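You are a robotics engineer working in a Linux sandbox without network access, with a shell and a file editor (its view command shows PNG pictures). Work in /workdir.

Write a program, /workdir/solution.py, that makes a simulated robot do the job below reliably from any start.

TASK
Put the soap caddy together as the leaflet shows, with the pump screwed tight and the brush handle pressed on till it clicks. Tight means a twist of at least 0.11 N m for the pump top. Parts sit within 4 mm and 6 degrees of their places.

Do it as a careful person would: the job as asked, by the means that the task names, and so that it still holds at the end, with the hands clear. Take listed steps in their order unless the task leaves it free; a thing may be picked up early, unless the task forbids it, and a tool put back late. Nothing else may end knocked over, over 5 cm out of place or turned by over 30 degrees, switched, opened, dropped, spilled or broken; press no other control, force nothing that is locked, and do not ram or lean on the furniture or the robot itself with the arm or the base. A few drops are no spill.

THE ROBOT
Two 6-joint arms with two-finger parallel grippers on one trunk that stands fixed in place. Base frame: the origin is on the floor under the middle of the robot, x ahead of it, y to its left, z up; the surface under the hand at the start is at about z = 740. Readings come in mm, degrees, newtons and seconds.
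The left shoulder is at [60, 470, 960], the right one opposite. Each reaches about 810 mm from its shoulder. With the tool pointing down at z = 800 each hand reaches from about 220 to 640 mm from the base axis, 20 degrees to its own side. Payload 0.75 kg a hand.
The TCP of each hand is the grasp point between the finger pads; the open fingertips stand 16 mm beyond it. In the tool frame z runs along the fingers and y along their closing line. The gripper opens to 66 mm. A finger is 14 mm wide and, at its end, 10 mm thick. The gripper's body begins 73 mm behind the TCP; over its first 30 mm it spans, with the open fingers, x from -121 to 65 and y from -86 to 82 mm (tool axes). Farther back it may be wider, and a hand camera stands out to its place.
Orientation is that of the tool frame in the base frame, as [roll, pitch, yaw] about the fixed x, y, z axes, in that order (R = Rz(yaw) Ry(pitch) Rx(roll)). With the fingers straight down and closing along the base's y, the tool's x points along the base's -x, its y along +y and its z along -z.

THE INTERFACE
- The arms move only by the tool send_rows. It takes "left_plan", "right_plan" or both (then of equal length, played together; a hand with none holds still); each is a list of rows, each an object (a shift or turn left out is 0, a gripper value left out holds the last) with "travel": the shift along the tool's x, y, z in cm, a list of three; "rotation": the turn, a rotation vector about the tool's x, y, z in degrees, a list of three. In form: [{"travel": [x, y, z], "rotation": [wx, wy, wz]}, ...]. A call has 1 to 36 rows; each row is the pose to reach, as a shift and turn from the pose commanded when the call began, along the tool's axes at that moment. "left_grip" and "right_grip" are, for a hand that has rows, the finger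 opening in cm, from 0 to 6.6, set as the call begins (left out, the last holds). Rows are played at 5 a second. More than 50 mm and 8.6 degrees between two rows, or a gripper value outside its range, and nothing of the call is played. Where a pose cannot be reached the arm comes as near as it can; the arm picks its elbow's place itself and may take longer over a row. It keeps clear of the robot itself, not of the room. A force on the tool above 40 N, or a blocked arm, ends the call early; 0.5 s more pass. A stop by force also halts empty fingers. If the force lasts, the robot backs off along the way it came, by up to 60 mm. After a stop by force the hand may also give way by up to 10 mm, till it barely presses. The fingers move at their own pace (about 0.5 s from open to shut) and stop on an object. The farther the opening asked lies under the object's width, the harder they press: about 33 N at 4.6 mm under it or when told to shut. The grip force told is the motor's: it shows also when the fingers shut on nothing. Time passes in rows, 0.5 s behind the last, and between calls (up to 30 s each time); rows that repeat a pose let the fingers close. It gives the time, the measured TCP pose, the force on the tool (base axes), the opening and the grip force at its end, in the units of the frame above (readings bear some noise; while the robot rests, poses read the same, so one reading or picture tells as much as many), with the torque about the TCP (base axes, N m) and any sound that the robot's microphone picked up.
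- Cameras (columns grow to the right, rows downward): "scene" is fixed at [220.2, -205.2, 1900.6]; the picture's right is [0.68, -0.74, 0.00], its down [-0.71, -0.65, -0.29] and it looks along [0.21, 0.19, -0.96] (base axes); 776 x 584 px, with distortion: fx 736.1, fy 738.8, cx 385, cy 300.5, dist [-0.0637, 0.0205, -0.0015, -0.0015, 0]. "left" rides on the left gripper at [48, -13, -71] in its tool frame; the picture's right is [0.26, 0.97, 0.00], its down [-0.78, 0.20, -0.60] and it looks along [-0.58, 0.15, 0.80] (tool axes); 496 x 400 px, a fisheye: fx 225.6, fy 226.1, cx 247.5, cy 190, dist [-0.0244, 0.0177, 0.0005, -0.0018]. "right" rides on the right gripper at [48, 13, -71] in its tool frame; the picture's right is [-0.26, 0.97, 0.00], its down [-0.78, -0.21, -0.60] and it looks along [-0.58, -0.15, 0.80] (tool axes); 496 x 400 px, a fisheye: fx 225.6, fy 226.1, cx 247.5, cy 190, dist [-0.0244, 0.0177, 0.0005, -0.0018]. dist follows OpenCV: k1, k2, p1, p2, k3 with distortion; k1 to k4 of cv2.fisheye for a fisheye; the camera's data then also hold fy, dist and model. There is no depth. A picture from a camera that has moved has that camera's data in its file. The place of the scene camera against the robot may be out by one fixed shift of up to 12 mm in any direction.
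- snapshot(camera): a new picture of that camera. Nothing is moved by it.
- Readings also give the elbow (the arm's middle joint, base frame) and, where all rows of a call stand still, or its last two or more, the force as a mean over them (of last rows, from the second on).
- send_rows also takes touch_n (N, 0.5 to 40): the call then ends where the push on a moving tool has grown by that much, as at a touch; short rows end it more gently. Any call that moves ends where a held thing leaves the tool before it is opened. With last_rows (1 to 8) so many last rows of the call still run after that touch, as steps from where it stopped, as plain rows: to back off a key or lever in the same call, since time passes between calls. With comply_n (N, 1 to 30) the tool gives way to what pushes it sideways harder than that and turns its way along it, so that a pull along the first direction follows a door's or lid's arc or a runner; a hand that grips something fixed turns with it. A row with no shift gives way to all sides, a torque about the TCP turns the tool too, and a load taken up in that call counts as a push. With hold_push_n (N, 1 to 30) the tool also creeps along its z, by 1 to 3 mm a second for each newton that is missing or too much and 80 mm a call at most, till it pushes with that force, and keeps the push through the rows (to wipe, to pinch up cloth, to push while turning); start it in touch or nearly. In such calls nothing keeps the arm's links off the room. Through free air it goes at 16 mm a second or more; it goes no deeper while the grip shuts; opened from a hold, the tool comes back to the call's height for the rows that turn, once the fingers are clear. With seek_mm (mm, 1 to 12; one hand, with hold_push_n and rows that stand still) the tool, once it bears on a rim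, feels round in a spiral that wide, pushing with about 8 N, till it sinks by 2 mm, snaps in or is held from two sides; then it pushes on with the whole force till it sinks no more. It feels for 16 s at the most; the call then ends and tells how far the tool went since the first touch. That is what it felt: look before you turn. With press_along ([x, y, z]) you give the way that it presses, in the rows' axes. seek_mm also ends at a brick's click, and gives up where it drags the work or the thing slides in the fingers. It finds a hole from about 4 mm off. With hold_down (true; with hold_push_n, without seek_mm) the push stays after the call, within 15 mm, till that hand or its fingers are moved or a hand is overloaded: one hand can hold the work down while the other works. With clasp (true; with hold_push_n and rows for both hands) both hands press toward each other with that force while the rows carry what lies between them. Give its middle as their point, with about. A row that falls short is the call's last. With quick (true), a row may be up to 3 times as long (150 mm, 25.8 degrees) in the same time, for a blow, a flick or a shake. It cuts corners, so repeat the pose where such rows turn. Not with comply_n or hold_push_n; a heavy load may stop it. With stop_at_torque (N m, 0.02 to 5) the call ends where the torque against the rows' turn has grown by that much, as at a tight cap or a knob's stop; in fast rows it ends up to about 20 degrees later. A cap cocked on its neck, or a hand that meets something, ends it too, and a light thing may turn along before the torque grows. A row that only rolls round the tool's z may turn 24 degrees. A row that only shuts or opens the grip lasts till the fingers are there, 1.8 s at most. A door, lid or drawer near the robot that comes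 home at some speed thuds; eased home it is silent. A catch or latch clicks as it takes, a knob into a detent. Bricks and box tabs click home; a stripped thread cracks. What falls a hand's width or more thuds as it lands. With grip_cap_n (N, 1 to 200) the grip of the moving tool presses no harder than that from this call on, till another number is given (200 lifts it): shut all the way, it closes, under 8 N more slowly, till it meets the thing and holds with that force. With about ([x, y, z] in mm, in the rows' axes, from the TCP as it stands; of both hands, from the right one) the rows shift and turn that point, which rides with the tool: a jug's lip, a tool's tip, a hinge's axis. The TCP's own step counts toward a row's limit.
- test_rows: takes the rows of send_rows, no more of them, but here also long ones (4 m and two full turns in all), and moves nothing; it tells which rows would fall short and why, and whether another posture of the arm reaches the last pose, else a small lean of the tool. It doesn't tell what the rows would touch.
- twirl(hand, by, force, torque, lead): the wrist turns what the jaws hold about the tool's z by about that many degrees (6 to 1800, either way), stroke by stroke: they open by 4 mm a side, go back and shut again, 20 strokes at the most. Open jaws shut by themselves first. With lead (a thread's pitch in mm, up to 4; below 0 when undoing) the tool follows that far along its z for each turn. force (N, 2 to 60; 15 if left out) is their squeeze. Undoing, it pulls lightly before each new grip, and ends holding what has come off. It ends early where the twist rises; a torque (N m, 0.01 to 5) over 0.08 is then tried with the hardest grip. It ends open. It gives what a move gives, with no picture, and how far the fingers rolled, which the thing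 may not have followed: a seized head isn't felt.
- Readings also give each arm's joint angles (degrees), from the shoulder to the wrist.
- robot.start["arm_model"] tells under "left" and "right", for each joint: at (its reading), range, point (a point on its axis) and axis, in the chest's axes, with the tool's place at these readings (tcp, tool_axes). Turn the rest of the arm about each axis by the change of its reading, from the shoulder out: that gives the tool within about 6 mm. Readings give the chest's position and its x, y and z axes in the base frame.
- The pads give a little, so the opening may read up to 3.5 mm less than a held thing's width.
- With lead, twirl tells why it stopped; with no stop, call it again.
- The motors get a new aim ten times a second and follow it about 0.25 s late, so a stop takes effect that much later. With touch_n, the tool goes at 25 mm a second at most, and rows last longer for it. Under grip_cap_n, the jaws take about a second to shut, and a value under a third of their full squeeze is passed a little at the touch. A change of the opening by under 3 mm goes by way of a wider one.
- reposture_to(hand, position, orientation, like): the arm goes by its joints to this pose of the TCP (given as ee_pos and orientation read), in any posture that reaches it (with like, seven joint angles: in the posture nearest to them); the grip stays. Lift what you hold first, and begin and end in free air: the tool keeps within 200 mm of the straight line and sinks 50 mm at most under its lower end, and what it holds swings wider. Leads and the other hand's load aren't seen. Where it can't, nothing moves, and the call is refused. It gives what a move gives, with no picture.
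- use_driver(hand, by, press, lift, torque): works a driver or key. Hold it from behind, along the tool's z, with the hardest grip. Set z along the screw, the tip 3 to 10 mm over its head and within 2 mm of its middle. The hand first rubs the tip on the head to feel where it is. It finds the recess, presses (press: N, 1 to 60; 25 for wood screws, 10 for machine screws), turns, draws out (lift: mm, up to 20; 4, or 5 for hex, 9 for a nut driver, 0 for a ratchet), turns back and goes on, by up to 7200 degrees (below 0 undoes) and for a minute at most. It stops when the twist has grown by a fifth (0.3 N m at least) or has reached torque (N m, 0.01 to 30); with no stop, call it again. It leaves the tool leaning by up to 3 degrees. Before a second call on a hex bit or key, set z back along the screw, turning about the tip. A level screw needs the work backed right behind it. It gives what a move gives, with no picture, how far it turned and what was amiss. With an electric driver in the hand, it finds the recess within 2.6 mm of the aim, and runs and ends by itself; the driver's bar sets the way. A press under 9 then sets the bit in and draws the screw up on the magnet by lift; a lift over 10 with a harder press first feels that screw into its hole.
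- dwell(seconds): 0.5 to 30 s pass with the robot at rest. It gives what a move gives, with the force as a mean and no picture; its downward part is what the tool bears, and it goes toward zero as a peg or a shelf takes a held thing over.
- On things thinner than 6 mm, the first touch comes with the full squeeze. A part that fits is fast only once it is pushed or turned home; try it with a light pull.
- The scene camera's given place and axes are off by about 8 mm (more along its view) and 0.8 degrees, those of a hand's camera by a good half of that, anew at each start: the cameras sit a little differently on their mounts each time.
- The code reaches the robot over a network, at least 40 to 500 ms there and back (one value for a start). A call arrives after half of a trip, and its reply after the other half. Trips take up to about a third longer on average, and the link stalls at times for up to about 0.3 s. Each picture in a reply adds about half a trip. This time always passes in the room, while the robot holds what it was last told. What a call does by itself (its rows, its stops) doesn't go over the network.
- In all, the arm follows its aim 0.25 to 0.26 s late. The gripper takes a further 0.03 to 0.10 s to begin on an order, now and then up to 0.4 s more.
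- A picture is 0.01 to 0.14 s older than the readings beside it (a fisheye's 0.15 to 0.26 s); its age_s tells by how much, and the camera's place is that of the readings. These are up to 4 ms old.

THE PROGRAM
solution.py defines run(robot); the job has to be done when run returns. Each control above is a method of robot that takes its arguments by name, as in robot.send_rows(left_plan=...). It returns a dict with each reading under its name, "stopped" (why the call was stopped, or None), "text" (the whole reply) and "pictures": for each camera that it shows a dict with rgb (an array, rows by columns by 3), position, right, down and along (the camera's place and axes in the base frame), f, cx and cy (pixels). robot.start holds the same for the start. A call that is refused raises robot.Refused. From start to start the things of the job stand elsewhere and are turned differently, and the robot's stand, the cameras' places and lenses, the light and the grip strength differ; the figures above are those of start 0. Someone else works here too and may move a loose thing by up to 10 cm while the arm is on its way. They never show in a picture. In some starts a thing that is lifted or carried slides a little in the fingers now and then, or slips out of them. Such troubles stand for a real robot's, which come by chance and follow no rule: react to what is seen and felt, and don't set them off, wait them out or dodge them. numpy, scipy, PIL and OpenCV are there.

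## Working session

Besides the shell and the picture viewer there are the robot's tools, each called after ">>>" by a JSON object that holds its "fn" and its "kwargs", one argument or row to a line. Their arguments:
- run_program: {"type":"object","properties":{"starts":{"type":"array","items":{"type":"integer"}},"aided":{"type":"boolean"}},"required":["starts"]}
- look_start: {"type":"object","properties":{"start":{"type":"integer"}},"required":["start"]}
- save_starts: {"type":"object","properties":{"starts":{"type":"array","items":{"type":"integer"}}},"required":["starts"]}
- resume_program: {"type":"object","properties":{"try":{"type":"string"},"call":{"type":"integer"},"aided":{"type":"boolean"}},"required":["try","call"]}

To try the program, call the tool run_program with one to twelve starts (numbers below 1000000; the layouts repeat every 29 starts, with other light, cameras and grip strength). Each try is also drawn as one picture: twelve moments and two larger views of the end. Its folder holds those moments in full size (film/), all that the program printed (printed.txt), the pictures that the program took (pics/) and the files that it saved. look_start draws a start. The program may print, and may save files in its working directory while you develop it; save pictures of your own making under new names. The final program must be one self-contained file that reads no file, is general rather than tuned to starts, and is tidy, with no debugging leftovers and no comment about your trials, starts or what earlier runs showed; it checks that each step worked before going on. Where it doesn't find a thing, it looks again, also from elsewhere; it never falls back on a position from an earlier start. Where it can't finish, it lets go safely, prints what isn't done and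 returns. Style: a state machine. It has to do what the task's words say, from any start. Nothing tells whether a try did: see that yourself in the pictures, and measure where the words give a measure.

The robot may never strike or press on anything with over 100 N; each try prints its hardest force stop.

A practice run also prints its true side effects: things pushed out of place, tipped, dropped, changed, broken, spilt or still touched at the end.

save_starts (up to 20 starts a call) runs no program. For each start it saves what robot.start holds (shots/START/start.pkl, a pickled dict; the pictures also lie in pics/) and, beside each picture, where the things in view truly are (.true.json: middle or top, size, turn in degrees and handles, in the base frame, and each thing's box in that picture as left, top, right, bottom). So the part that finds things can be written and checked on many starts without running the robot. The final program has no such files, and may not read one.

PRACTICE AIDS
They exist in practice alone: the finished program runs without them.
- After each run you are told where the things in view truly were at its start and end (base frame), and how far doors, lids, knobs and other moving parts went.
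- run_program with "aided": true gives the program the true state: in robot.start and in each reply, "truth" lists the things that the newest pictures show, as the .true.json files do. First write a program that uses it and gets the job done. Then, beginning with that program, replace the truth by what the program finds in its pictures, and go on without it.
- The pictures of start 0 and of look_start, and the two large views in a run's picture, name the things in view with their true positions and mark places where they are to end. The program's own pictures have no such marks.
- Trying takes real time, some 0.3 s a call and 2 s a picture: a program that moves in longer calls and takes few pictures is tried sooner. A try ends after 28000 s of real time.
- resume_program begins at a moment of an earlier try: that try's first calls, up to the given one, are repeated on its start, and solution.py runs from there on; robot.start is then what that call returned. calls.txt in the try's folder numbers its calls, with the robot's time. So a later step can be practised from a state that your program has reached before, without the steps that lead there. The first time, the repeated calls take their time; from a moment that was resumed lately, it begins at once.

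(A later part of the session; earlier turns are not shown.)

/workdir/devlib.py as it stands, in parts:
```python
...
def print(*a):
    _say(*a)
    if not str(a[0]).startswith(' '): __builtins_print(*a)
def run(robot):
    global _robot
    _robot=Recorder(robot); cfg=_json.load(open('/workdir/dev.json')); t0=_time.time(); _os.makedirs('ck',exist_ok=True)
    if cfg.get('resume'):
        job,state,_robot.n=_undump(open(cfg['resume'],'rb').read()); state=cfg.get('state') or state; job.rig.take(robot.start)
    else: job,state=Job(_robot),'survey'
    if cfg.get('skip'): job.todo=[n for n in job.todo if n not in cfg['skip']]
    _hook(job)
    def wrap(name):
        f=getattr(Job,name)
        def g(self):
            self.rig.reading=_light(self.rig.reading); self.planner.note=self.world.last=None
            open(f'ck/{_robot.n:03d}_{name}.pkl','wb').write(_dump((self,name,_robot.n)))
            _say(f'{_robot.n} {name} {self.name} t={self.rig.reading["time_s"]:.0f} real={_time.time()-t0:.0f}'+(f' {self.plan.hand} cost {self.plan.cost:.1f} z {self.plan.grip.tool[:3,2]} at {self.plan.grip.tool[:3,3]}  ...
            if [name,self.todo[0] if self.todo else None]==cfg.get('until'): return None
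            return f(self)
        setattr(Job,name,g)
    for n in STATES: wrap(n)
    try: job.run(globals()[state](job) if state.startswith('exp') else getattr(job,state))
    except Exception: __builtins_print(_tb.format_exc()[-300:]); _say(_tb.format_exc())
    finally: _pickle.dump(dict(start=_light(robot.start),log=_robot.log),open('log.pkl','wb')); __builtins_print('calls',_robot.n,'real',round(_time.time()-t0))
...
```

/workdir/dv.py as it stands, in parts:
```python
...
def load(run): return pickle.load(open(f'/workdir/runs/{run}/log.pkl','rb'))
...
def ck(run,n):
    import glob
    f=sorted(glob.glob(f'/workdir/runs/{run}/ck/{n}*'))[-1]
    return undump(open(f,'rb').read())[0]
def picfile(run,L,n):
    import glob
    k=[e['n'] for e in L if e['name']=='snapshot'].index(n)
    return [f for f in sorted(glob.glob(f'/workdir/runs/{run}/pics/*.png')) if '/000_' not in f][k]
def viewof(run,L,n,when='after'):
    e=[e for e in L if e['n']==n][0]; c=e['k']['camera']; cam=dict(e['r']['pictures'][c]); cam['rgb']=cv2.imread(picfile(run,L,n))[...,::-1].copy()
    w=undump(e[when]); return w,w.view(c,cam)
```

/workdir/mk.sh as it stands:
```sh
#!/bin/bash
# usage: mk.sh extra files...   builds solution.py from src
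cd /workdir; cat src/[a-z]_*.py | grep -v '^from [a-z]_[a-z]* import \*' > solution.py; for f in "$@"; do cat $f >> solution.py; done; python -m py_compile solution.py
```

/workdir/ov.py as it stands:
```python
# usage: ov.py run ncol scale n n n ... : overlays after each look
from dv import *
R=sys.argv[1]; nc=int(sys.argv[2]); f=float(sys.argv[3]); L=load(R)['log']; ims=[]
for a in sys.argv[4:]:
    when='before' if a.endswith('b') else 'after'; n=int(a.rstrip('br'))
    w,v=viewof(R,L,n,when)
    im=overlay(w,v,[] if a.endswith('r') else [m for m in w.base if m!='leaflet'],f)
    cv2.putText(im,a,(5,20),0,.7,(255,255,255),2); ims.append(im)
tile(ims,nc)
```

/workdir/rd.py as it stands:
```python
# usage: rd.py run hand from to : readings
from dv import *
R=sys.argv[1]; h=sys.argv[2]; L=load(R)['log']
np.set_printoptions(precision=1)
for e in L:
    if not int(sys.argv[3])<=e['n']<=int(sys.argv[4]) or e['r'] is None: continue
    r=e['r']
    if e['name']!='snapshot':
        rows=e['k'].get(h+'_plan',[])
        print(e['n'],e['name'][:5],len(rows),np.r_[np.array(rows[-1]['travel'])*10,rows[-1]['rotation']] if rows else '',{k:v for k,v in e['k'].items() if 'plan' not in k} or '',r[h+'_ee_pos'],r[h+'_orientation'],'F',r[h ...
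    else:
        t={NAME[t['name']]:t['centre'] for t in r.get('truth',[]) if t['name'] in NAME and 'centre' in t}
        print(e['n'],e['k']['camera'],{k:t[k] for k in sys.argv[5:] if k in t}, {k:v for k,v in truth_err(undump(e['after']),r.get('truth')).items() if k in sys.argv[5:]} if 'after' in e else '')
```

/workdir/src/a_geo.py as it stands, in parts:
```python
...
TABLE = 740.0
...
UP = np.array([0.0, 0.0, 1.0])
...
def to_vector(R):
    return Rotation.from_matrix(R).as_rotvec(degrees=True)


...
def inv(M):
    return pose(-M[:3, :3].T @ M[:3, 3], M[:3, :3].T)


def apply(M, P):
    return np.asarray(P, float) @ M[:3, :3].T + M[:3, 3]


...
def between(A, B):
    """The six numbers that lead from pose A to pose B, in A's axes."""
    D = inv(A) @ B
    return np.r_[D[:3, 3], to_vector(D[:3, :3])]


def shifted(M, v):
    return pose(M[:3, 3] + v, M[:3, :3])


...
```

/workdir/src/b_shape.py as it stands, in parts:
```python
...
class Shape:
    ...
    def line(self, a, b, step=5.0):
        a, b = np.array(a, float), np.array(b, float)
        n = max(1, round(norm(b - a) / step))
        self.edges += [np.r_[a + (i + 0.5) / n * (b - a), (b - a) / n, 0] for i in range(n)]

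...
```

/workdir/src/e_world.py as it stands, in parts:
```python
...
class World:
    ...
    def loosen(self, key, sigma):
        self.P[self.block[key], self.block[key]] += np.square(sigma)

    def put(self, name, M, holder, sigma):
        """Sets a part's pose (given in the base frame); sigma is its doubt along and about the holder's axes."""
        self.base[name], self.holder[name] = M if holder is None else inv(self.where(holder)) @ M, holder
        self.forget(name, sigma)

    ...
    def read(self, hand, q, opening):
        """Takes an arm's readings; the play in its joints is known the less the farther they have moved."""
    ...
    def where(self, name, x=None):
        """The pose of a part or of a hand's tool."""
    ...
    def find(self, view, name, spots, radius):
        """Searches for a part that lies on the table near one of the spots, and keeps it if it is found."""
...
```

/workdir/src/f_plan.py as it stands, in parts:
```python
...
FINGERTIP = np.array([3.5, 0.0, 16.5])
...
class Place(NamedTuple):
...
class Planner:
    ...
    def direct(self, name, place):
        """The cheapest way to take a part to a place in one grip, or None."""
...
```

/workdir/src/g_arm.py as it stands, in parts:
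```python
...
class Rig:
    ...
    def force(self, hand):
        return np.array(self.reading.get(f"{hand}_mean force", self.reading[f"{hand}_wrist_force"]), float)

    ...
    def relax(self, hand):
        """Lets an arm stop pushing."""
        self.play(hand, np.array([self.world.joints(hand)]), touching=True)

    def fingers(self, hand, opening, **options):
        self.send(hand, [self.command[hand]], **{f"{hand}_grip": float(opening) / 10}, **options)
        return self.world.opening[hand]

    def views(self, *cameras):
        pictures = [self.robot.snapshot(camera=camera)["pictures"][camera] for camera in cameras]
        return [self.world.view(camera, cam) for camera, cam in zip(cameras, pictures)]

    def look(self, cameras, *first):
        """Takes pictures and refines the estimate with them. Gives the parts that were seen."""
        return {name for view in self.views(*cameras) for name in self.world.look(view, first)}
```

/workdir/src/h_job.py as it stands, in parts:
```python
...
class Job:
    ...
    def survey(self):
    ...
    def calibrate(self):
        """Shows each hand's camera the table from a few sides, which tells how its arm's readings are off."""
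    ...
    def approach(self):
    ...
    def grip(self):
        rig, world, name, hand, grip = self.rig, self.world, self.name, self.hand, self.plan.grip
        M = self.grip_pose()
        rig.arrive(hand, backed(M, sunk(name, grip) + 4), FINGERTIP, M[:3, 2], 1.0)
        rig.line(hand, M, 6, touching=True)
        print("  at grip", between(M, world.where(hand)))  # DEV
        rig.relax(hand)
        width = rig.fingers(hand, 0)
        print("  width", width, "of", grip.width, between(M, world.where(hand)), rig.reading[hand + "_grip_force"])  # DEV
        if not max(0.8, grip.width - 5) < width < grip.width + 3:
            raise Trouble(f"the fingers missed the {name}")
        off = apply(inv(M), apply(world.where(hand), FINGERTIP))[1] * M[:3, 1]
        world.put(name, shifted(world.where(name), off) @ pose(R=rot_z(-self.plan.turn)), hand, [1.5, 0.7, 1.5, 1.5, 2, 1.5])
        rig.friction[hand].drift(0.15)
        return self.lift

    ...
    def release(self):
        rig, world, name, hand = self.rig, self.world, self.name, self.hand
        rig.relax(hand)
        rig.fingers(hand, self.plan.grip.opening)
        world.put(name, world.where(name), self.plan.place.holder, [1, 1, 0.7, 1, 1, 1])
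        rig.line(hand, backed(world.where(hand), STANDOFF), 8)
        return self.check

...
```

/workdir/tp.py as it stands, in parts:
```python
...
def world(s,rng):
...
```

```bash
cd /workdir; cut -c1-170 runs/015_start13/trace.txt | sed -n 9,24p; python rd.py 015_start13 right 20 30 grid;  python rd.py 012_start13 right 22 33 grid; python ov.py 015_start13 2 1.5 21 23
```

```text
17 choose None t=81 real=76
17 watch grid t=81 real=77 right cost 1.9 z [ 0.3  0.  -1. ] at [-7.1  0.  17.2] to dish
   look 19 left 1.1s dish 0.86/1 grid 0.98/2 frame 0.99/2 rail 0.94/4 bottle 0.90/0 pump 0.94/0
19 approach grid t=91 real=86
   look 21 right 0.7s grid 1.00/1 dish 0.73/1 bottle 0.84/5 pump 0.90/6
   look 23 right 0.5s grid 1.00/0 dish 0.69/1 bottle 0.79/4
23 grip grid t=101 real=94
    arrive [ 0.7 -0.7 -0.3] [-1.4  1.8 -3.   1.3  3.1  1.7]
    arrive [ 0.8 -0.3  0.4] [-0.4  1.7 -4.6 -1.4  4.2  2.5]
  at grip [ 0.3 -0.4 -0.2  0.  -0.3 -0.1]
  width 56.7 of 57.8 [ 1.5  0.2 -1.2 -0.  -0.1 -0. ] 33.0
28 lift grid t=110 real=99
Traceback (most recent call last):
  File "solution.py", line 1752, in run
    try: job.run(globals()[state](job) if state.startswith('exp') else getattr(job,state))
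         ~~~~~~~^^^^^^^^^^^^^^^^^^^^^^^^^^^^^^^^^^^^^^^^^^^^^^^^^^^^^^^^^^^^^^^^^^^^^^^^^^
20 send_ 22 [-191.6  387.1  170.4  -14.6   12.6  100.8] {'right_grip': 6.6} [509.4, -96.7, 813.3] [-179.8, -16.6, 76.3] F [-4.6, -5.3, 0.6] q [ 36.   47.7  64.4  13.1  55.9 133.5] 66.2  
21 right {'grid': [513.0, -71.0, 744.0]} {'grid': array([-0.4,  3.1,  0.1])}
22 send_ 6 [ 0.5 -0.6 40.5  0.4 -0.6  0.4] {'right_grip': 6.6} [512.0, -84.6, 775.0] [-179.3, -16.1, 75.6] F [-3.7, -3.4, 1.9] q [ 36.9  53.8  60.3  13.   54.4 134.7] 66.2  
23 right {'grid': [513.0, -71.0, 744.0]} {'grid': array([-0.1,  3.6,  0.2])}
24 send_ 8 [-0.3  0.3  4.3  0.1 -0.1 -0.1]  [512.8, -83.5, 770.5] [-178.7, -16.0, 75.2] F [-4.5, -3.9, 1.2] q [ 36.9  54.8  59.1  13.3  54.9 134.9] 66.2  
25 send_ 8 [ 0.2 -0.2 -0.1 -0.1 -0.  -0.2]  [512.9, -83.0, 771.2] [-178.9, -15.9, 75.4] F [-4.1, -3.9, 1.6] q [ 37.   54.8  58.9  13.1  55.1 134.9] 66.2  
26 send_ 4 [ 0.8 -1.  12.7  0.2  0.3 -0.1]  [512.6, -79.1, 759.0] [-179.0, -15.8, 75.7] F [-3.5, -3.7, 1.1] q [ 37.3  56.6  57.8  13.   54.4 134.9] 66.2  
27 send_ 1 [ 1.8  2.  -8.5 -0.4  0.  -0. ]  [513.7, -78.3, 760.2] [-179.1, -16.0, 75.7] F [3.4, 3.1, -0.4] q [ 37.3  56.7  57.5  13.   54.4 134.9] 66.2  
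28 send_ 1 [0. 0. 0. 0. 0. 0.] {'right_grip': 0.0} [513.4, -78.3, 760.3] [-179.0, -16.0, 75.6] F [1.7, 0.9, 0.2] q [ 37.3  56.7  57.5  13.1  54.5 135. ] 56.7  
29 send_ 6 [ 17.2   2.7 -46.1  -0.9   1.1  -0.1]  [514.2, -77.4, 795.0] [-179.1, -16.1, 75.9] F [1.4, 1.6, -0.1] q [ 37.3  53.5  56.8  12.6  58.2 135.7] 0.2 stopped in row 6 (right hand): the held thing left the tool; the commanded pose is now the measured one 
22 send_ 5 [10.   4.2 18.1 -0.3  0.6  0.5] {'right_grip': 6.6} [514.5, -84.2, 783.0] [-179.5, -16.4, 75.4] F [-4.5, -4.0, 1.8] q [ 36.8  53.2  59.8  12.9  55.  135. ] 66.2  
23 right {'grid': [513.0, -71.0, 744.0]} {'grid': array([-0. ,  4.9,  0. ])}
24 send_ 3 [-3.5 -3.4  9.2  0.6 -0.6 -0.4]  [513.1, -84.3, 773.2] [-179.2, -15.9, 75.5] F [-4.2, -3.6, 1.2] q [ 36.9  54.4  59.5  12.9  54.8 134.9] 66.2  
25 send_ 2 [  6.8  -0.5 -14.3  -0.4   0.8  -0.3]  [510.2, -83.2, 773.4] [-178.9, -15.5, 75.8] F [3.8, 3.2, -2.3] q [ 37.2  54.4  59.4  12.8  55.4 134.9] 66.2  
26 send_ 2 [ 1.   4.8 -2.5 -0.7  0.8  0.4]  [512.5, -81.4, 776.2] [-179.4, -16.3, 75.7] F [7.4, 5.3, -2.6] q [ 37.1  54.1  59.5  13.   54.6 134.9] 66.2  
27 send_ 2 [-11.3  -4.1  15.7   1.4  -1.7   0.4]  [511.5, -82.2, 775.0] [-179.2, -16.0, 75.8] F [-1.6, -1.7, 0.7] q [ 37.1  54.2  59.5  12.9  54.9 134.8] 66.2  
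28 send_ 4 [ 6.6  2.1 13.3 -0.7  0.9 -0. ]  [515.8, -77.9, 762.6] [-179.5, -16.5, 75.3] F [-4.8, -2.7, 1.5] q [ 37.2  56.4  57.8  13.   53.8 135.3] 66.2  
29 send_ 2 [-7.3 -5.   5.6  0.9 -1.4 -0.6]  [513.5, -78.5, 758.9] [-179.3, -16.0, 76.1] F [-0.3, 0.5, 1.0] q [ 37.3  56.7  57.7  13.   54.1 134.5] 66.2  
30 send_ 1 [  9.4   3.8 -15.7  -1.2   1.5   0.5]  [512.6, -78.6, 757.9] [-179.0, -15.8, 75.4] F [0.9, -0.3, -0.7] q [ 37.4  56.8  57.7  12.9  54.2 135.3] 66.2  
31 send_ 1 [0. 0. 0. 0. 0. 0.] {'right_grip': 0.0} [512.8, -78.4, 758.3] [-179.1, -15.9, 75.4] F [2.7, 1.5, 0.1] q [ 37.4  56.7  57.8  12.9  54.1 135.3] 57.0  
32 send_ 6 [ 13.5   1.6 -38.2  -0.4   0.5  -0.2]  [512.5, -78.9, 790.6] [-179.1, -15.8, 75.5] F [-0.1, -0.4, -2.4] q [ 37.4  53.4  57.7  12.4  57.5 136.1] 57.0  
33 right {'grid': [513.0, -71.0, 777.0]} {'grid': array([-0.4,  4.7, -1.1])}
```

View /workdir/v/a.png

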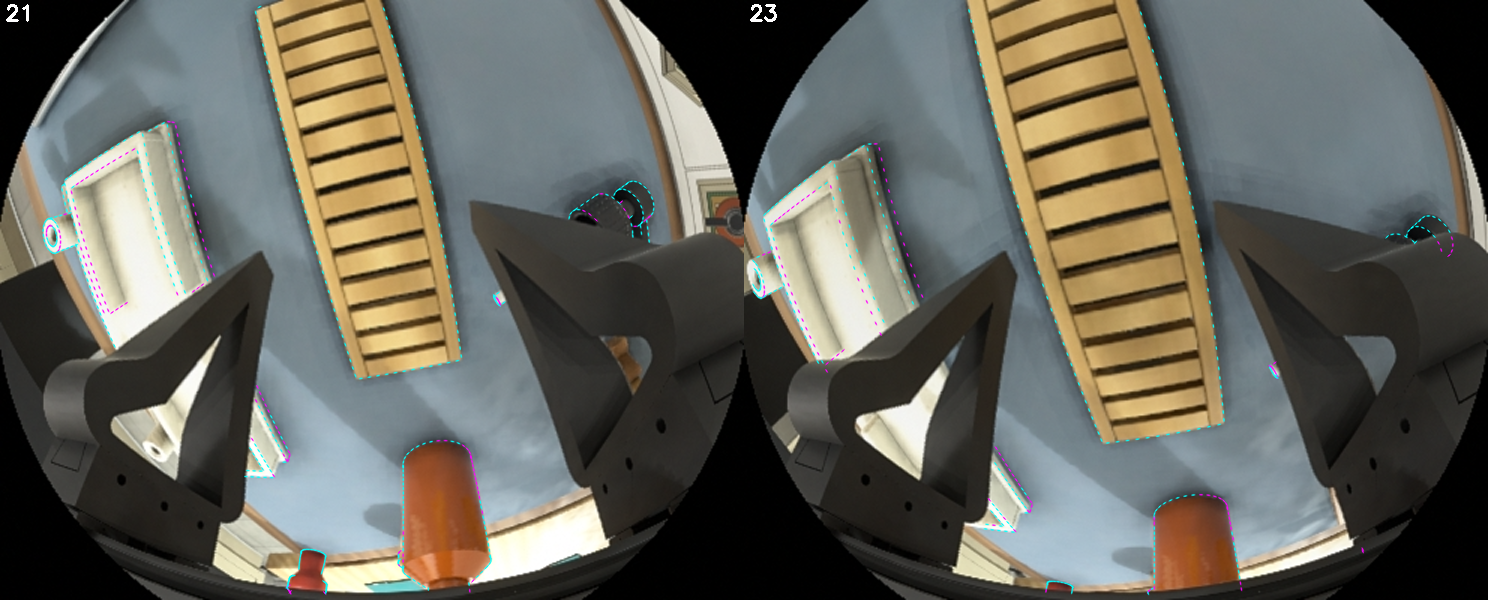

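```bash
cd /workdir; python - <<'E'
s=open('src/h_job.py').read()
s=s.replace('''        rig.line(hand, M, 6, touching=True)
        print("  at grip", between(M, world.where(hand)))  # DEV
        rig.relax(hand)
''','''        over_table = apply(M, FINGERTIP)[2] - TABLE
        rig.line(hand, shifted(M, -(over_table + 3.5) * UP) if over_table < 5 else M, 6, touching=True)
        print("  at grip", between(M, world.where(hand)), "tip", apply(world.where(hand), FINGERTIP)[2], rig.force(hand))  # DEV
''')
open('src/h_job.py','w').write(s)
E
echo '{"until":["choose","pump"],"resume":"/workdir/runs/015_start13/ck/023_grip.pkl"}' > dev.json; ./mk.sh devlib.py
```

```text
(no output)
```

>>> {"fn": "resume_program", "kwargs": {
  "try": "015_start13",
  "call": 23,
  "aided": true
}}

```text
start 13: the program ran to its end; ended at 117 s after 7 calls; force stops 0; side effects: none; picture: runs/016_start13/film.png
truly, at the start (base frame, mm): drip dish middle [360.0, -88.0, 758.0], turned 76.0 degrees; bamboo grid middle [513.0, -71.0, 744.0], turned -102.0 degrees; caddy frame middle [579.0, 206.0, 770.0], turned -55.0 degrees; bamboo partition middle [595.0, -236.0, 785.0], turned -84.0 degrees; bamboo partition middle [599.0, -281.0, 785.0], turned -84.0 degrees; soap bottle middle [477.0, -257.0, 795.0], turned -167.0 degrees; brush head middle [429.0, -364.0, 761.0], turned 148.0 degrees; cloth rail middle [391.0, 185.0, 747.0], turned -86.0 degrees; pump top middle [596.0, -146.0, 756.0], turned 136.0 degrees; brush handle middle [300.0, -373.0, 767.0], turned -13.0 degrees; parts stand middle [600.0, -286.0, 781.0], turned -84.0 degrees; teal mailer left inner wall middle [363.0, -506.0, 741.0], turned to 0.0 degrees (shut 90.0, open 0.0); teal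 mailer left wall top middle [363.0, -540.0, 741.0], turned to 0.0 degrees (shut 90.0, open 0.0); check valve middle [350.0, 317.0, 754.0], turned -90.0 degrees; teal mailer left outer wall middle [363.0, -575.0, 741.0], turned to -0.0 degrees (shut 90.0, open 0.0)
truly, at the end (base frame, mm): drip dish middle [360.0, -88.0, 758.0], turned 76.0 degrees; bamboo grid middle [450.0, -118.0, 763.0], turned 20.0 degrees; caddy frame middle [579.0, 206.0, 770.0], turned -55.0 degrees; bamboo partition middle [595.0, -236.0, 785.0], turned -84.0 degrees; bamboo partition middle [599.0, -281.0, 785.0], turned -84.0 degrees; soap bottle middle [477.0, -257.0, 795.0], turned -167.0 degrees; brush head middle [429.0, -364.0, 761.0], turned 148.0 degrees; cloth rail middle [391.0, 185.0, 747.0], turned -86.0 degrees; pump top middle [596.0, -146.0, 756.0], turned 136.0 degrees; brush handle middle [300.0, -373.0, 767.0], turned -13.0 degrees; check valve middle [350.0, 317.0, 754.0], turned -90.0 degrees; parts stand middle [600.0, -286.0, 781.0], turned -84.0 degrees; check valve middle [350.0, 365.0, 754.0], turned -90.0 degrees; hose nozzle middle [455.0, 340.0, 762.0], turned -90.0 degrees; leaflet middle [778.0, -74.0, 873.0], turned -88.0 degrees; hose nozzle middle [455.0, 410.0, 762.0], turned -90.0 degrees
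truly, parts that move: teal mailer left inner wall turns from 90 (shut) to 0 (open) degrees: 0 at the start, 0 to 0 on the way, 0 at the end; teal mailer left wall top turns from 90 (shut) to 0 (open) degrees: 0 at the start, 0 to 0 on the way, 0 at the end; teal mailer left outer wall turns from 90 (shut) to 0 (open) degrees: -0 at the start, -0 to -0 on the way, -0 at the end; teal mailer left front ear turns from 90 (shut) to 0 (open) degrees: -0 at the start, -0 to -0 on the way, -0 at the end; teal mailer left back ear turns from 90 (shut) to 0 (open) degrees: 0 at the start, 0 to 0 on the way, 0 at the end
  ~~~~~~~~~^^^^^^^^^^^^^^^^^^^^^^^^^^^
  File "solution.py", line 1404, in send
    raise Trouble(f"the {hand} arm stopped: {self.reading['stopped']}")
<run_path>.Trouble: the right arm stopped: stopped in row 23 (right hand): the held thing left the tool; the commanded pose is now the measured one

calls 30 real 12
```

```bash
cd /workdir; cut -c1-150 runs/016_start13/trace.txt | head -150
```

```text
23 grip grid t=100 real=0
    arrive [ 0.7 -1.   0.2] [-1.4  1.6 -4.   0.4  5.1  1.4]
    arrive [ 0.4 -0.7  0.6] [-1.5 -1.9  3.2  3.  -2.4 -1.8]
  at grip [-0.4  1.4  0.4 -0.2  0.1 -0.8] tip 741.9512669008877 [-10.9 -10.7  11.8]
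  width 56.9 of 57.8 [ 3.3  0.4  1.7 -0.3  0.2 -0.5] 33.1
27 lift grid t=108 real=4
   look 29 right 0.5s grid 0.98/20 dish 0.74/1 bottle 0.80/1
29 carry grid t=110 real=7
Traceback (most recent call last):
  File "solution.py", line 1752, in run
    try: job.run(globals()[state](job) if state.startswith('exp') else getattr(job,state))
         ~~~~~~~^^^^^^^^^^^^^^^^^^^^^^^^^^^^^^^^^^^^^^^^^^^^^^^^^^^^^^^^^^^^^^^^^^^^^^^^^^
  File "solution.py", line 1500, in run
    state = state()
  File "solution.py", line 1749, in g
    return f(self)
  File "solution.py", line 1638, in carry
    self.rig.travel(self.hand, inverse(self.hand, self.over_seat(place.entry + HOVER, self.planner.goal(place))))
    ~~~~~~~~~~~~~~~^^^^^^^^^^^^^^^^^^^^^^^^^^^^^^^^^^^^^^^^^^^^^^^^^^^^^^^^^^^^^^^^^^^^^^^^^^^^^^^^^^^^^^^^^^^^^^
  File "solution.py", line 1466, in travel
    self.play(hand, eased([self.world.joints(hand), *way], hand, 30), **({} if opening is None else {f"{hand}_grip": opening / 10}))
    ~~~~~~~~~^^^^^^^^^^^^^^^^^^^^^^^^^^^^^^^^^^^^^^^^^^^^^^^^^^^^^^^^^^^^^^^^^^^^^^^^^^^^^^^^^^^^^^^^^^^^^^^^^^^^^^^^^^^^^^^^^^^^^^^
  File "solution.py", line 1418, in play
    self.send(hand, commands, **options)
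    ~~~~~~~~~^^^^^^^^^^^^^^^^^^^^^^^^^^^
  File "solution.py", line 1404, in send
    raise Trouble(f"the {hand} arm stopped: {self.reading['stopped']}")
<run_path>.Trouble: the right arm stopped: stopped in row 23 (right hand): the held thing left the tool; the commanded pose is now the measured one
```

```bash
cd /workdir; python rd.py 016_start13 right 24 30 grid; cat > t.py <<'E'
from dv import *
R='016_start13'; L=load(R)['log']
for when in('before','after'):
    w,v=viewof(R,L,29,when); D=inv(w.where('right'))@w.where('grid'); print(D[:3,3],to_vector(D[:3,:3]),w.where('grid')[:3,2], apply(inv(w.where('grid'))@w.where('right'),FINGERTIP))
print(L[-1]['r']['text'][-400:])
e=L[-1]; 
for r in e['k']['right_plan']: print(np.r_[np.array(r['travel'])*10,r['rotation']].round(0),end='')
job=ck(R,'029'); print(job.plan.turn)
E
python t.py; python ov.py 016_start13 2 1.5 29b 29
```

```text
24 send_ 8 [-0.3  0.3  4.3  0.1 -0.1 -0.1]  [512.8, -83.7, 771.0] [-178.7, -15.9, 75.3] F [-4.4, -4.5, 2.0] q [ 36.9  54.8  59.   13.2  55.1 134.8] 66.2  
25 send_ 8 [ 0.3 -0.3  0.1 -0.1  0.  -0.1]  [512.5, -83.5, 771.4] [-178.9, -16.3, 75.4] F [-3.1, -3.0, 2.2] q [ 36.8  54.5  59.7  13.5  54.4 134.5] 66.2  
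26 send_ 5 [-1.7 -0.  18.5 -0.  -0.1 -0.3]  [514.3, -79.9, 758.2] [-179.4, -16.2, 76.4] F [-10.9, -10.7, 11.8] q [ 37.1  56.6  58.1  13.2  53.8 133.9] 66.2  
27 send_ 1 [0. 0. 0. 0. 0. 0.] {'right_grip': 0.0} [514.2, -75.9, 758.0] [-179.4, -16.3, 76.1] F [-4.9, -4.3, 7.5] q [ 37.5  57.1  57.1  13.1  54.  134.6] 56.9  
28 send_ 6 [ 23.3   4.1 -57.9  -1.3   1.6  -0.5]  [514.2, -76.1, 792.5] [-179.2, -15.9, 76.1] F [-0.2, -0.4, -3.8] q [ 37.5  54.   56.3  12.3  58.3 135.8] 56.8  
29 right {'grid': [515.0, -68.0, 772.0]} {'grid': array([-0.7,  2.9,  0. ])}
30 send_ 35 [ -51.1 -137.9   -5.3   54.1    2.2 -169.7]  [413.5, -79.1, 867.3] [-175.9, -6.3, -161.1] F [-3.4, -4.2, -0.9] q [48.1 46.5 54.6 -0.5 86.4 29. ] 0.3 stopped in row 23 (right hand): the held thing left the tool; the commanded pose is now the measured one 
[-1.31 -0.04 16.76] [ -0.67 163.77   0.49] [0.   0.01 1.  ] [-4.55 -0.    1.59]
[-0.47  0.14 23.12] [ -0.36 163.1   -0.15] [-0.01  0.02  1.  ] [-1.87 -0.14  7.49]
idth: 0.3
right_grip_force: 25.8
right_joint angles: [48.1, 46.5, 0.0, 54.6, -0.5, 86.4, 28.9]
right_elbow: [230.6, -277.0, 1126.4]
right joints allow a turn about the tool's z of: [140.0, -200.0]
chest position: [0.1, -0.1, 959.9]
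chest axes: [[1.0, 0.0, 0.0], [0.0, 1.0, 0.0], [0.0, 0.0, 1.0]]
stopped in row 23 (right hand): the held thing left the tool; the commanded pose is now the measured one
[ 3.  0. -6.  0.  0.  0.][  7.   1. -18.   0.  -0.  -0.][ 13.   1. -41.   0.  -0.  -0.][ 20.  -0. -68.   0.  -0.  -0.][ 21.  -8. -67.   1.  -1.  -8.][ 15. -17. -63.   2.  -3. -15.][ 14. -23. -63.   3.  -4. -22.][ 13. -29. -63.   4.  -5. -29.][ 12. -35. -63.   5.  -6. -36.][ 10. -40. -63.   6.  -7. -43.][  9. -46. -63.   7.  -8. -50.][  7. -52. -63.   8.  -8. -57.][  6. -57. -64.  10.  -9. -64.][  4. -63. -65.  11. -10. -71.][  3. -68. -65.  13. -10. -78.][  1. -73. -66.  15. -10. -85.][ -1. -78. -67.  17. -11. -91.][ -2. -84. -68.  19. -11. -98.][  -4.  -89.  -69.   21.  -11. -105.][  -6.  -94.  -71.   24.  -10. -112.][  -8.  -98.  -72.   26.  -10. -119.][ -10. -103.  -74.   29.  -10. -125.][ -11. -108.  -75.   31.   -9. -132.][ -13. -113.  -77.   34.   -8. -138.][ -15. -117.  -79.   37.   -7. -145.][ -17. -122.  -81.   41.   -5. -151.][ -19. -126.  -83.   44.   -4. -158.][ -20. -130.  -85.   48.   -1. -164.][ -22. -135.  -88.   51.    1. -170.][ -36. -136.  -47.   54.    2. -170.][ -44. -137.  -25.   54.    2. -170.][ -48. -137.  -14.   54.    2. -170.][ -50. -138.   -9.   54.    2. -170.][ -51. -138.   -6.   54.    2. -170.][ -51. -138.   -5.   54.    2. -170.]180
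```

View /workdir/v/a.png

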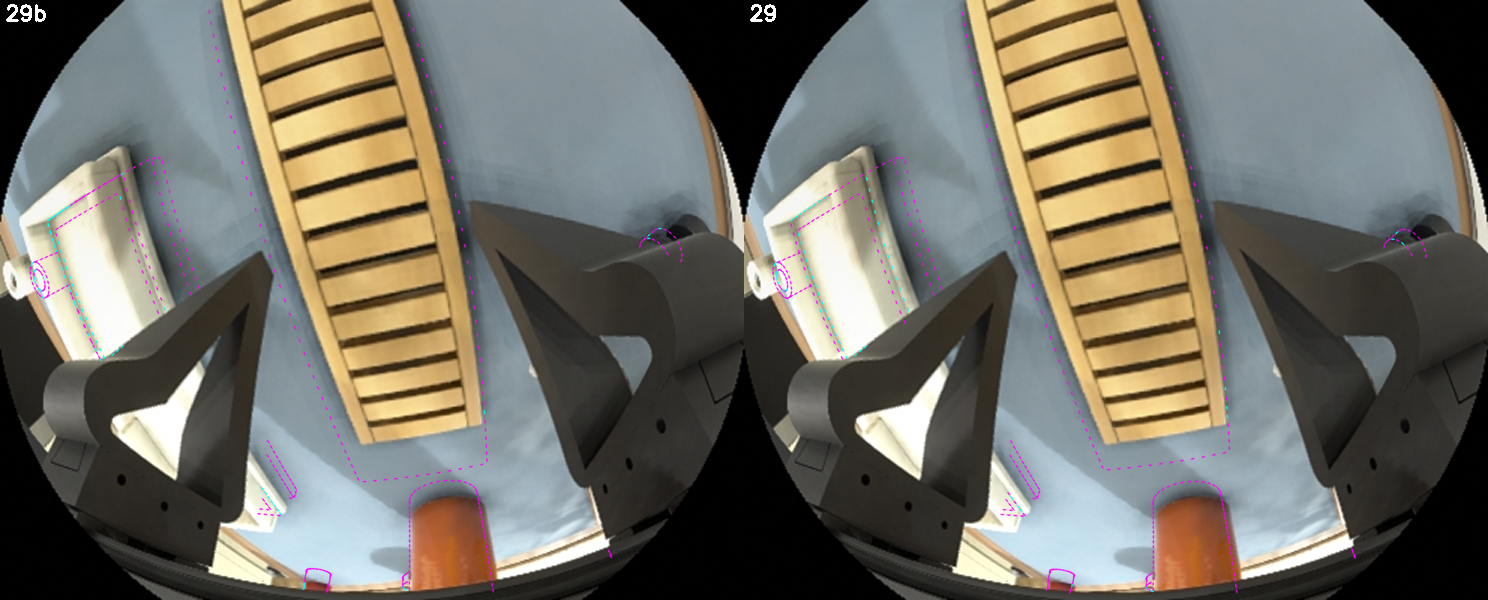

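```bash
cd /workdir; python - <<'E'
s=open('dv.py').read()
s=s.replace("""    k=[e['n'] for e in L if e['name']=='snapshot'].index(n)
""","""    ns=[e['n'] for e in L if e['name']=='snapshot']; k=ns.index(n)-len(ns)
""")
open('dv.py','w').write(s)
E
cat > e1.py <<'E'

def exp1(job):
    rig,w=job.rig,job.world
    job.survey(); job.calibrate()
    for rnd in range(4):
        job.name='grid'; job.plan=job.planner.direct('grid',Place(None,w.where('grid'),0,(0,))); h=job.hand
        seat=w.where('grid'); out=[]
        try:
            job.approach(); job.grip()
            def rep(tag):
                w.loosen('grid',[1,.3,3,1,1,1]); rig.look([h],'grid'); out.append(f"{tag} {apply(inv(w.where('grid'))@w.where(h),FINGERTIP)[2]:.1f}")
            out.append(f"{h} tip {apply(inv(w.where('grid'))@w.where(h),FINGERTIP)[2]:.1f}")
            for v in ((0,0,30),(0,0,60),(-60,0,0),(60,0,0),(0,60,0),(0,-60,0),(0,0,-70)):
                rig.line(h,shifted(w.where(h),v),30); rep('xyz'[int(np.argmax(np.abs(v)))])
            rig.line(h,shifted(w.where(h),(0,0,738-w.where('grid')[2,3])),8,touching=True); job.release()
        except Trouble as e:
            out.append('DROP'); rig.fingers(h,66); rig.line(h,shifted(w.where(h),(0,0,60)))
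            v,=rig.views(h); w.put('grid',seat,None,[5]*6)
            if not w.find(v,'grid',[seat[:2,3]],90): print(*out); return
        print(*out)
E
echo '{"state":"exp1"}' > dev.json; sed -i "s/else: job,state=Job(_robot),'survey'/else: job,state=Job(_robot),cfg.get('state','survey')/" devlib.py; ./mk.sh devlib.py e1.py
```

```text
(no output)
```

>>> {"fn": "run_program", "kwargs": {
  "starts": [7,13,8],
  "aided": true
}}

```text
start 7: the program ran to its end; ended at 268 s after 111 calls; force stops 0; side effects: none; picture: runs/017_start7/film.png
truly, at the start (base frame, mm): drip dish middle [392.0, 70.0, 758.0], turned -91.0 degrees; bamboo grid middle [506.0, 60.0, 744.0], turned -88.0 degrees; caddy frame middle [607.0, 241.0, 770.0], turned -81.0 degrees; bamboo partition middle [623.0, -55.0, 785.0], turned -89.0 degrees; bamboo partition middle [624.0, -100.0, 785.0], turned -89.0 degrees; soap bottle middle [323.0, -117.0, 795.0], turned -88.0 degrees; brush head middle [420.0, -116.0, 761.0], turned 30.0 degrees; cloth rail middle [370.0, 329.0, 747.0], turned -92.0 degrees; pump top middle [430.0, -213.0, 756.0], turned -119.0 degrees; brush handle middle [579.0, 39.0, 767.0], turned -21.0 degrees; teal mailer left inner wall middle [363.0, -356.0, 741.0], turned to 0.0 degrees (shut 90.0, open 0.0); teal mailer left wall top middle [363.0, -390.0, 741.0], turned to 0.0 degrees (shut 90.0, open 0.0); teal mailer left outer wall middle [363.0, -425.0, 741.0], turned to -0.0 degrees (shut 90.0, open 0.0); teal mailer left front ear middle [274.0, -434.0, 741.0], turned to -0.0 degrees (shut 90.0, open 0.0); parts stand middle [624.0, -105.0, 781.0], turned -89.0 degrees; teal mailer left back ear middle [452.0, -434.0, 741.0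], turned to 0.0 degrees (shut 90.0, open 0.0)
truly, at the end (base frame, mm): drip dish middle [392.0, 70.0, 758.0], turned -91.0 degrees; bamboo grid middle [511.0, 54.0, 744.0], turned -87.0 degrees; caddy frame middle [607.0, 241.0, 770.0], turned -81.0 degrees; bamboo partition middle [623.0, -55.0, 785.0], turned -89.0 degrees; bamboo partition middle [624.0, -100.0, 785.0], turned -89.0 degrees; soap bottle middle [323.0, -117.0, 795.0], turned -88.0 degrees; brush head middle [420.0, -116.0, 761.0], turned 30.0 degrees; cloth rail middle [370.0, 329.0, 747.0], turned -92.0 degrees; pump top middle [430.0, -213.0, 756.0], turned -119.0 degrees; brush handle middle [579.0, 39.0, 767.0], turned -21.0 degrees; parts stand middle [624.0, -105.0, 781.0], turned -89.0 degrees; teal mailer left front ear middle [274.0, -434.0, 741.0], turned to -0.0 degrees (shut 90.0, open 0.0); teal mailer left outer wall middle [363.0, -425.0, 741.0], turned to -0.0 degrees (shut 90.0, open 0.0); teal mailer front wall middle [273.0, -550.0, 741.0], turned to 0.0 degrees (shut 90.0, open 0.0); teal mailer left wall top middle [363.0, -390.0, 741.0], turned to 0.0 degrees (shut 90.0, open 0.0); teal mailer middle [363.0, -550.0, 741.0], turned -90.0 degrees
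truly, parts that move: teal mailer left inner wall turns from 90 (shut) to 0 (open) degrees: 0 at the start, 0 to 0 on the way, 0 at the end; teal mailer left wall top turns from 90 (shut) to 0 (open) degrees: 0 at the start, 0 to 0 on the way, 0 at the end; teal mailer left outer wall turns from 90 (shut) to 0 (open) degrees: -0 at the start, -0 to -0 on the way, -0 at the end; teal mailer left front ear turns from 90 (shut) to 0 (open) degrees: -0 at the start, -0 to -0 on the way, -0 at the end; teal mailer left back ear turns from 90 (shut) to 0 (open) degrees: 0 at the start, 0 to 0 on the way, 0 at the end; teal mailer front wall turns from 90 (shut) to 0 (open) degrees: 0 at the start, 0 to 0 on the way, 0 at the end
left tip 2.2 z 2.2 DROP
left tip 1.9 z 2.3 z 2.5 x 2.7 x 2.6 y 2.6 y 2.6 z 2.2
left tip 1.7 z 2.2 z 2.4 x 2.6 x 2.5 y 2.5 y 2.5 z 2.1
left tip -0.1 z 0.4 z 0.5 x 0.7 x 0.6 y 0.6 y 0.7 z 0.6
calls 111 real 252

start 13: the program ran to its end; ended at 224 s after 103 calls; force stops 0; side effects: none; picture: runs/017_start13/film.png
truly, at the start (base frame, mm): drip dish middle [360.0, -88.0, 758.0], turned 76.0 degrees; bamboo grid middle [513.0, -71.0, 744.0], turned -102.0 degrees; caddy frame middle [579.0, 206.0, 770.0], turned -55.0 degrees; bamboo partition middle [595.0, -236.0, 785.0], turned -84.0 degrees; bamboo partition middle [599.0, -281.0, 785.0], turned -84.0 degrees; soap bottle middle [477.0, -257.0, 795.0], turned -167.0 degrees; brush head middle [429.0, -364.0, 761.0], turned 148.0 degrees; cloth rail middle [391.0, 185.0, 747.0], turned -86.0 degrees; pump top middle [596.0, -146.0, 756.0], turned 136.0 degrees; brush handle middle [300.0, -373.0, 767.0], turned -13.0 degrees; parts stand middle [600.0,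 -286.0, 781.0], turned -84.0 degrees; teal mailer left inner wall middle [363.0, -506.0, 741.0], turned to 0.0 degrees (shut 90.0, open 0.0); teal mailer left wall top middle [363.0, -540.0, 741.0], turned to 0.0 degrees (shut 90.0, open 0.0); check valve middle [350.0, 317.0, 754.0], turned -90.0 degrees; teal mailer left outer wall middle [363.0, -575.0, 741.0], turned to -0.0 degrees (shut 90.0, open 0.0)
truly, at the end (base frame, mm): drip dish middle [360.0, -88.0, 758.0], turned 76.0 degrees; bamboo grid middle [522.0, -70.0, 744.0], turned -102.0 degrees; caddy frame middle [579.0, 206.0, 770.0], turned -55.0 degrees; bamboo partition middle [595.0, -236.0, 785.0], turned -84.0 degrees; bamboo partition middle [599.0, -281.0, 785.0], turned -84.0 degrees; soap bottle middle [477.0, -257.0, 795.0], turned -167.0 degrees; brush head middle [429.0, -364.0, 761.0], turned 148.0 degrees; cloth rail middle [391.0, 185.0, 747.0], turned -86.0 degrees; pump top middle [596.0, -146.0, 756.0], turned 136.0 degrees; brush handle middle [300.0, -373.0, 767.0], turned -13.0 degrees; compression nut middle [360.0, 435.0, 751.0], turned -90.0 degrees; check valve middle [350.0, 365.0, 754.0], turned -90.0 degrees; leaflet middle [778.0, -74.0, 873.0], turned -88.0 degrees; parts stand middle [600.0, -286.0, 781.0], turned -84.0 degrees; hose nozzle middle [455.0, 410.0, 762.0], turned -90.0 degrees; check valve middle [350.0, 317.0, 754.0], turned -90.0 degrees
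truly, parts that move: teal mailer left inner wall turns from 90 (shut) to 0 (open) degrees: 0 at the start, 0 to 0 on the way, 0 at the end; teal mailer left wall top turns from 90 (shut) to 0 (open) degrees: 0 at the start, 0 to 0 on the way, 0 at the end; teal mailer left outer wall turns from 90 (shut) to 0 (open) degrees: -0 at the start, -0 to -0 on the way, -0 at the end; teal mailer left front ear turns from 90 (shut) to 0 (open) degrees: -0 at the start, -0 to -0 on the way, -0 at the end; teal mailer left back ear turns from 90 (shut) to 0 (open) degrees: 0 at the start, 0 to 0 on the way, 0 at the end
right tip 1.7 z 1.8 z 1.9 x 2.0 x 1.9 y 1.8 y 1.9 z 1.7
right tip 1.7 z 1.9 z 2.0 x 2.0 x 1.9 y 1.8 y 1.9 z 1.7
right tip -0.0 z 0.1 z 0.2 x 0.2 x 0.2 DROP
right tip 2.0 z 2.0 z 2.0 x 2.2 x 2.0 DROP
calls 103 real 228

start 8: the program ran to its end; ended at 244 s after 117 calls; force stops 0; side effects: none; picture: runs/017_start8/film.png
truly, at the start (base frame, mm): drip dish middle [321.0, 153.0, 758.0], turned -88.0 degrees; bamboo grid middle [500.0, 186.0, 744.0], turned -19.0 degrees; caddy frame middle [553.0, 380.0, 770.0], turned 68.0 degrees; bamboo partition middle [572.0, -37.0, 785.0], turned -98.0 degrees; bamboo partition middle [566.0, -82.0, 785.0], turned -98.0 degrees; soap bottle middle [460.0, 72.0, 795.0], turned -165.0 degrees; brush head middle [385.0, -110.0, 761.0], turned -102.0 degrees; cloth rail middle [374.0, 393.0, 747.0], turned -99.0 degrees; pump top middle [410.0, 10.0, 756.0], turned -38.0 degrees; brush handle middle [289.0, -18.0, 767.0], turned -117.0 degrees; parts stand middle [565.0, -87.0, 781.0], turned -98.0 degrees; teal mailer left inner wall middle [313.0, -306.0, 741.0], turned to 0.0 degrees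 (shut 90.0, open 0.0); hose nozzle middle [405.0, 540.0, 762.0], turned -90.0 degrees; teal mailer left wall top middle [313.0, -340.0, 741.0], turned to 0.0 degrees (shut 90.0, open 0.0); check valve middle [300.0, 517.0, 754.0], turned -90.0 degrees; teal mailer left outer wall middle [313.0, -375.0, 741.0], turned to -0.0 degrees (shut 90.0, open 0.0)
truly, at the end (base frame, mm): drip dish middle [321.0, 153.0, 758.0], turned -88.0 degrees; bamboo grid middle [504.0, 185.0, 744.0], turned -20.0 degrees; caddy frame middle [553.0, 380.0, 770.0], turned 68.0 degrees; bamboo partition middle [572.0, -37.0, 785.0], turned -98.0 degrees; bamboo partition middle [566.0, -82.0, 785.0], turned -98.0 degrees; soap bottle middle [460.0, 72.0, 795.0], turned -165.0 degrees; brush head middle [385.0, -110.0, 761.0], turned -102.0 degrees; cloth rail middle [374.0, 393.0, 747.0], turned -99.0 degrees; pump top middle [410.0, 10.0, 756.0], turned -38.0 degrees; brush handle middle [289.0, -18.0, 767.0], turned -117.0 degrees; teal mailer middle [313.0, -500.0, 741.0], turned -90.0 degrees; leaflet middle [741.0, 68.0, 873.0], turned -88.0 degrees; teal mailer front wall middle [223.0, -500.0, 741.0], turned to 0.0 degrees (shut 90.0, open 0.0); teal mailer left outer wall middle [313.0, -375.0, 741.0], turned to -0.0 degrees (shut 90.0, open 0.0); teal mailer left front ear middle [224.0, -384.0, 741.0], turned to -0.0 degrees (shut 90.0, open 0.0); teal mailer back wall middle [404.0, -500.0, 741.0], turned to -0.0 degrees (shut 90.0, open 0.0)
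truly, parts that move: teal mailer left inner wall turns from 90 (shut) to 0 (open) degrees: 0 at the start, 0 to 0 on the way, 0 at the end; teal mailer left wall top turns from 90 (shut) to 0 (open) degrees: 0 at the start, 0 to 0 on the way, 0 at the end; teal mailer left outer wall turns from 90 (shut) to 0 (open) degrees: -0 at the start, -0 to -0 on the way, -0 at the end; teal mailer front wall turns from 90 (shut) to 0 (open) degrees: 0 at the start, 0 to 0 on the way, 0 at the end; teal mailer back wall turns from 90 (shut) to 0 (open) degrees: -0 at the start, -0 to -0 on the way, -0 at the end; teal mailer left front ear turns from 90 (shut) to 0 (open) degrees: -0 at the start, -0 to -0 on the way, -0 at the end
left tip 0.8 z 0.6 z 0.8 x 0.9 x 0.8 y 0.9 y 0.8 z 0.6
left tip 0.1 z 0.3 z 0.6 x 0.8 x 0.7 y 0.7 y 0.7 z 0.4
left tip 0.4 z 0.6 z 0.7 x 0.8 x 0.7 y 0.8 y 0.8 z 0.5
left tip 0.2 z 0.5 z 0.6 x 0.8 x 0.7 y 0.8 y 0.7 z 0.4
calls 117 real 253
```

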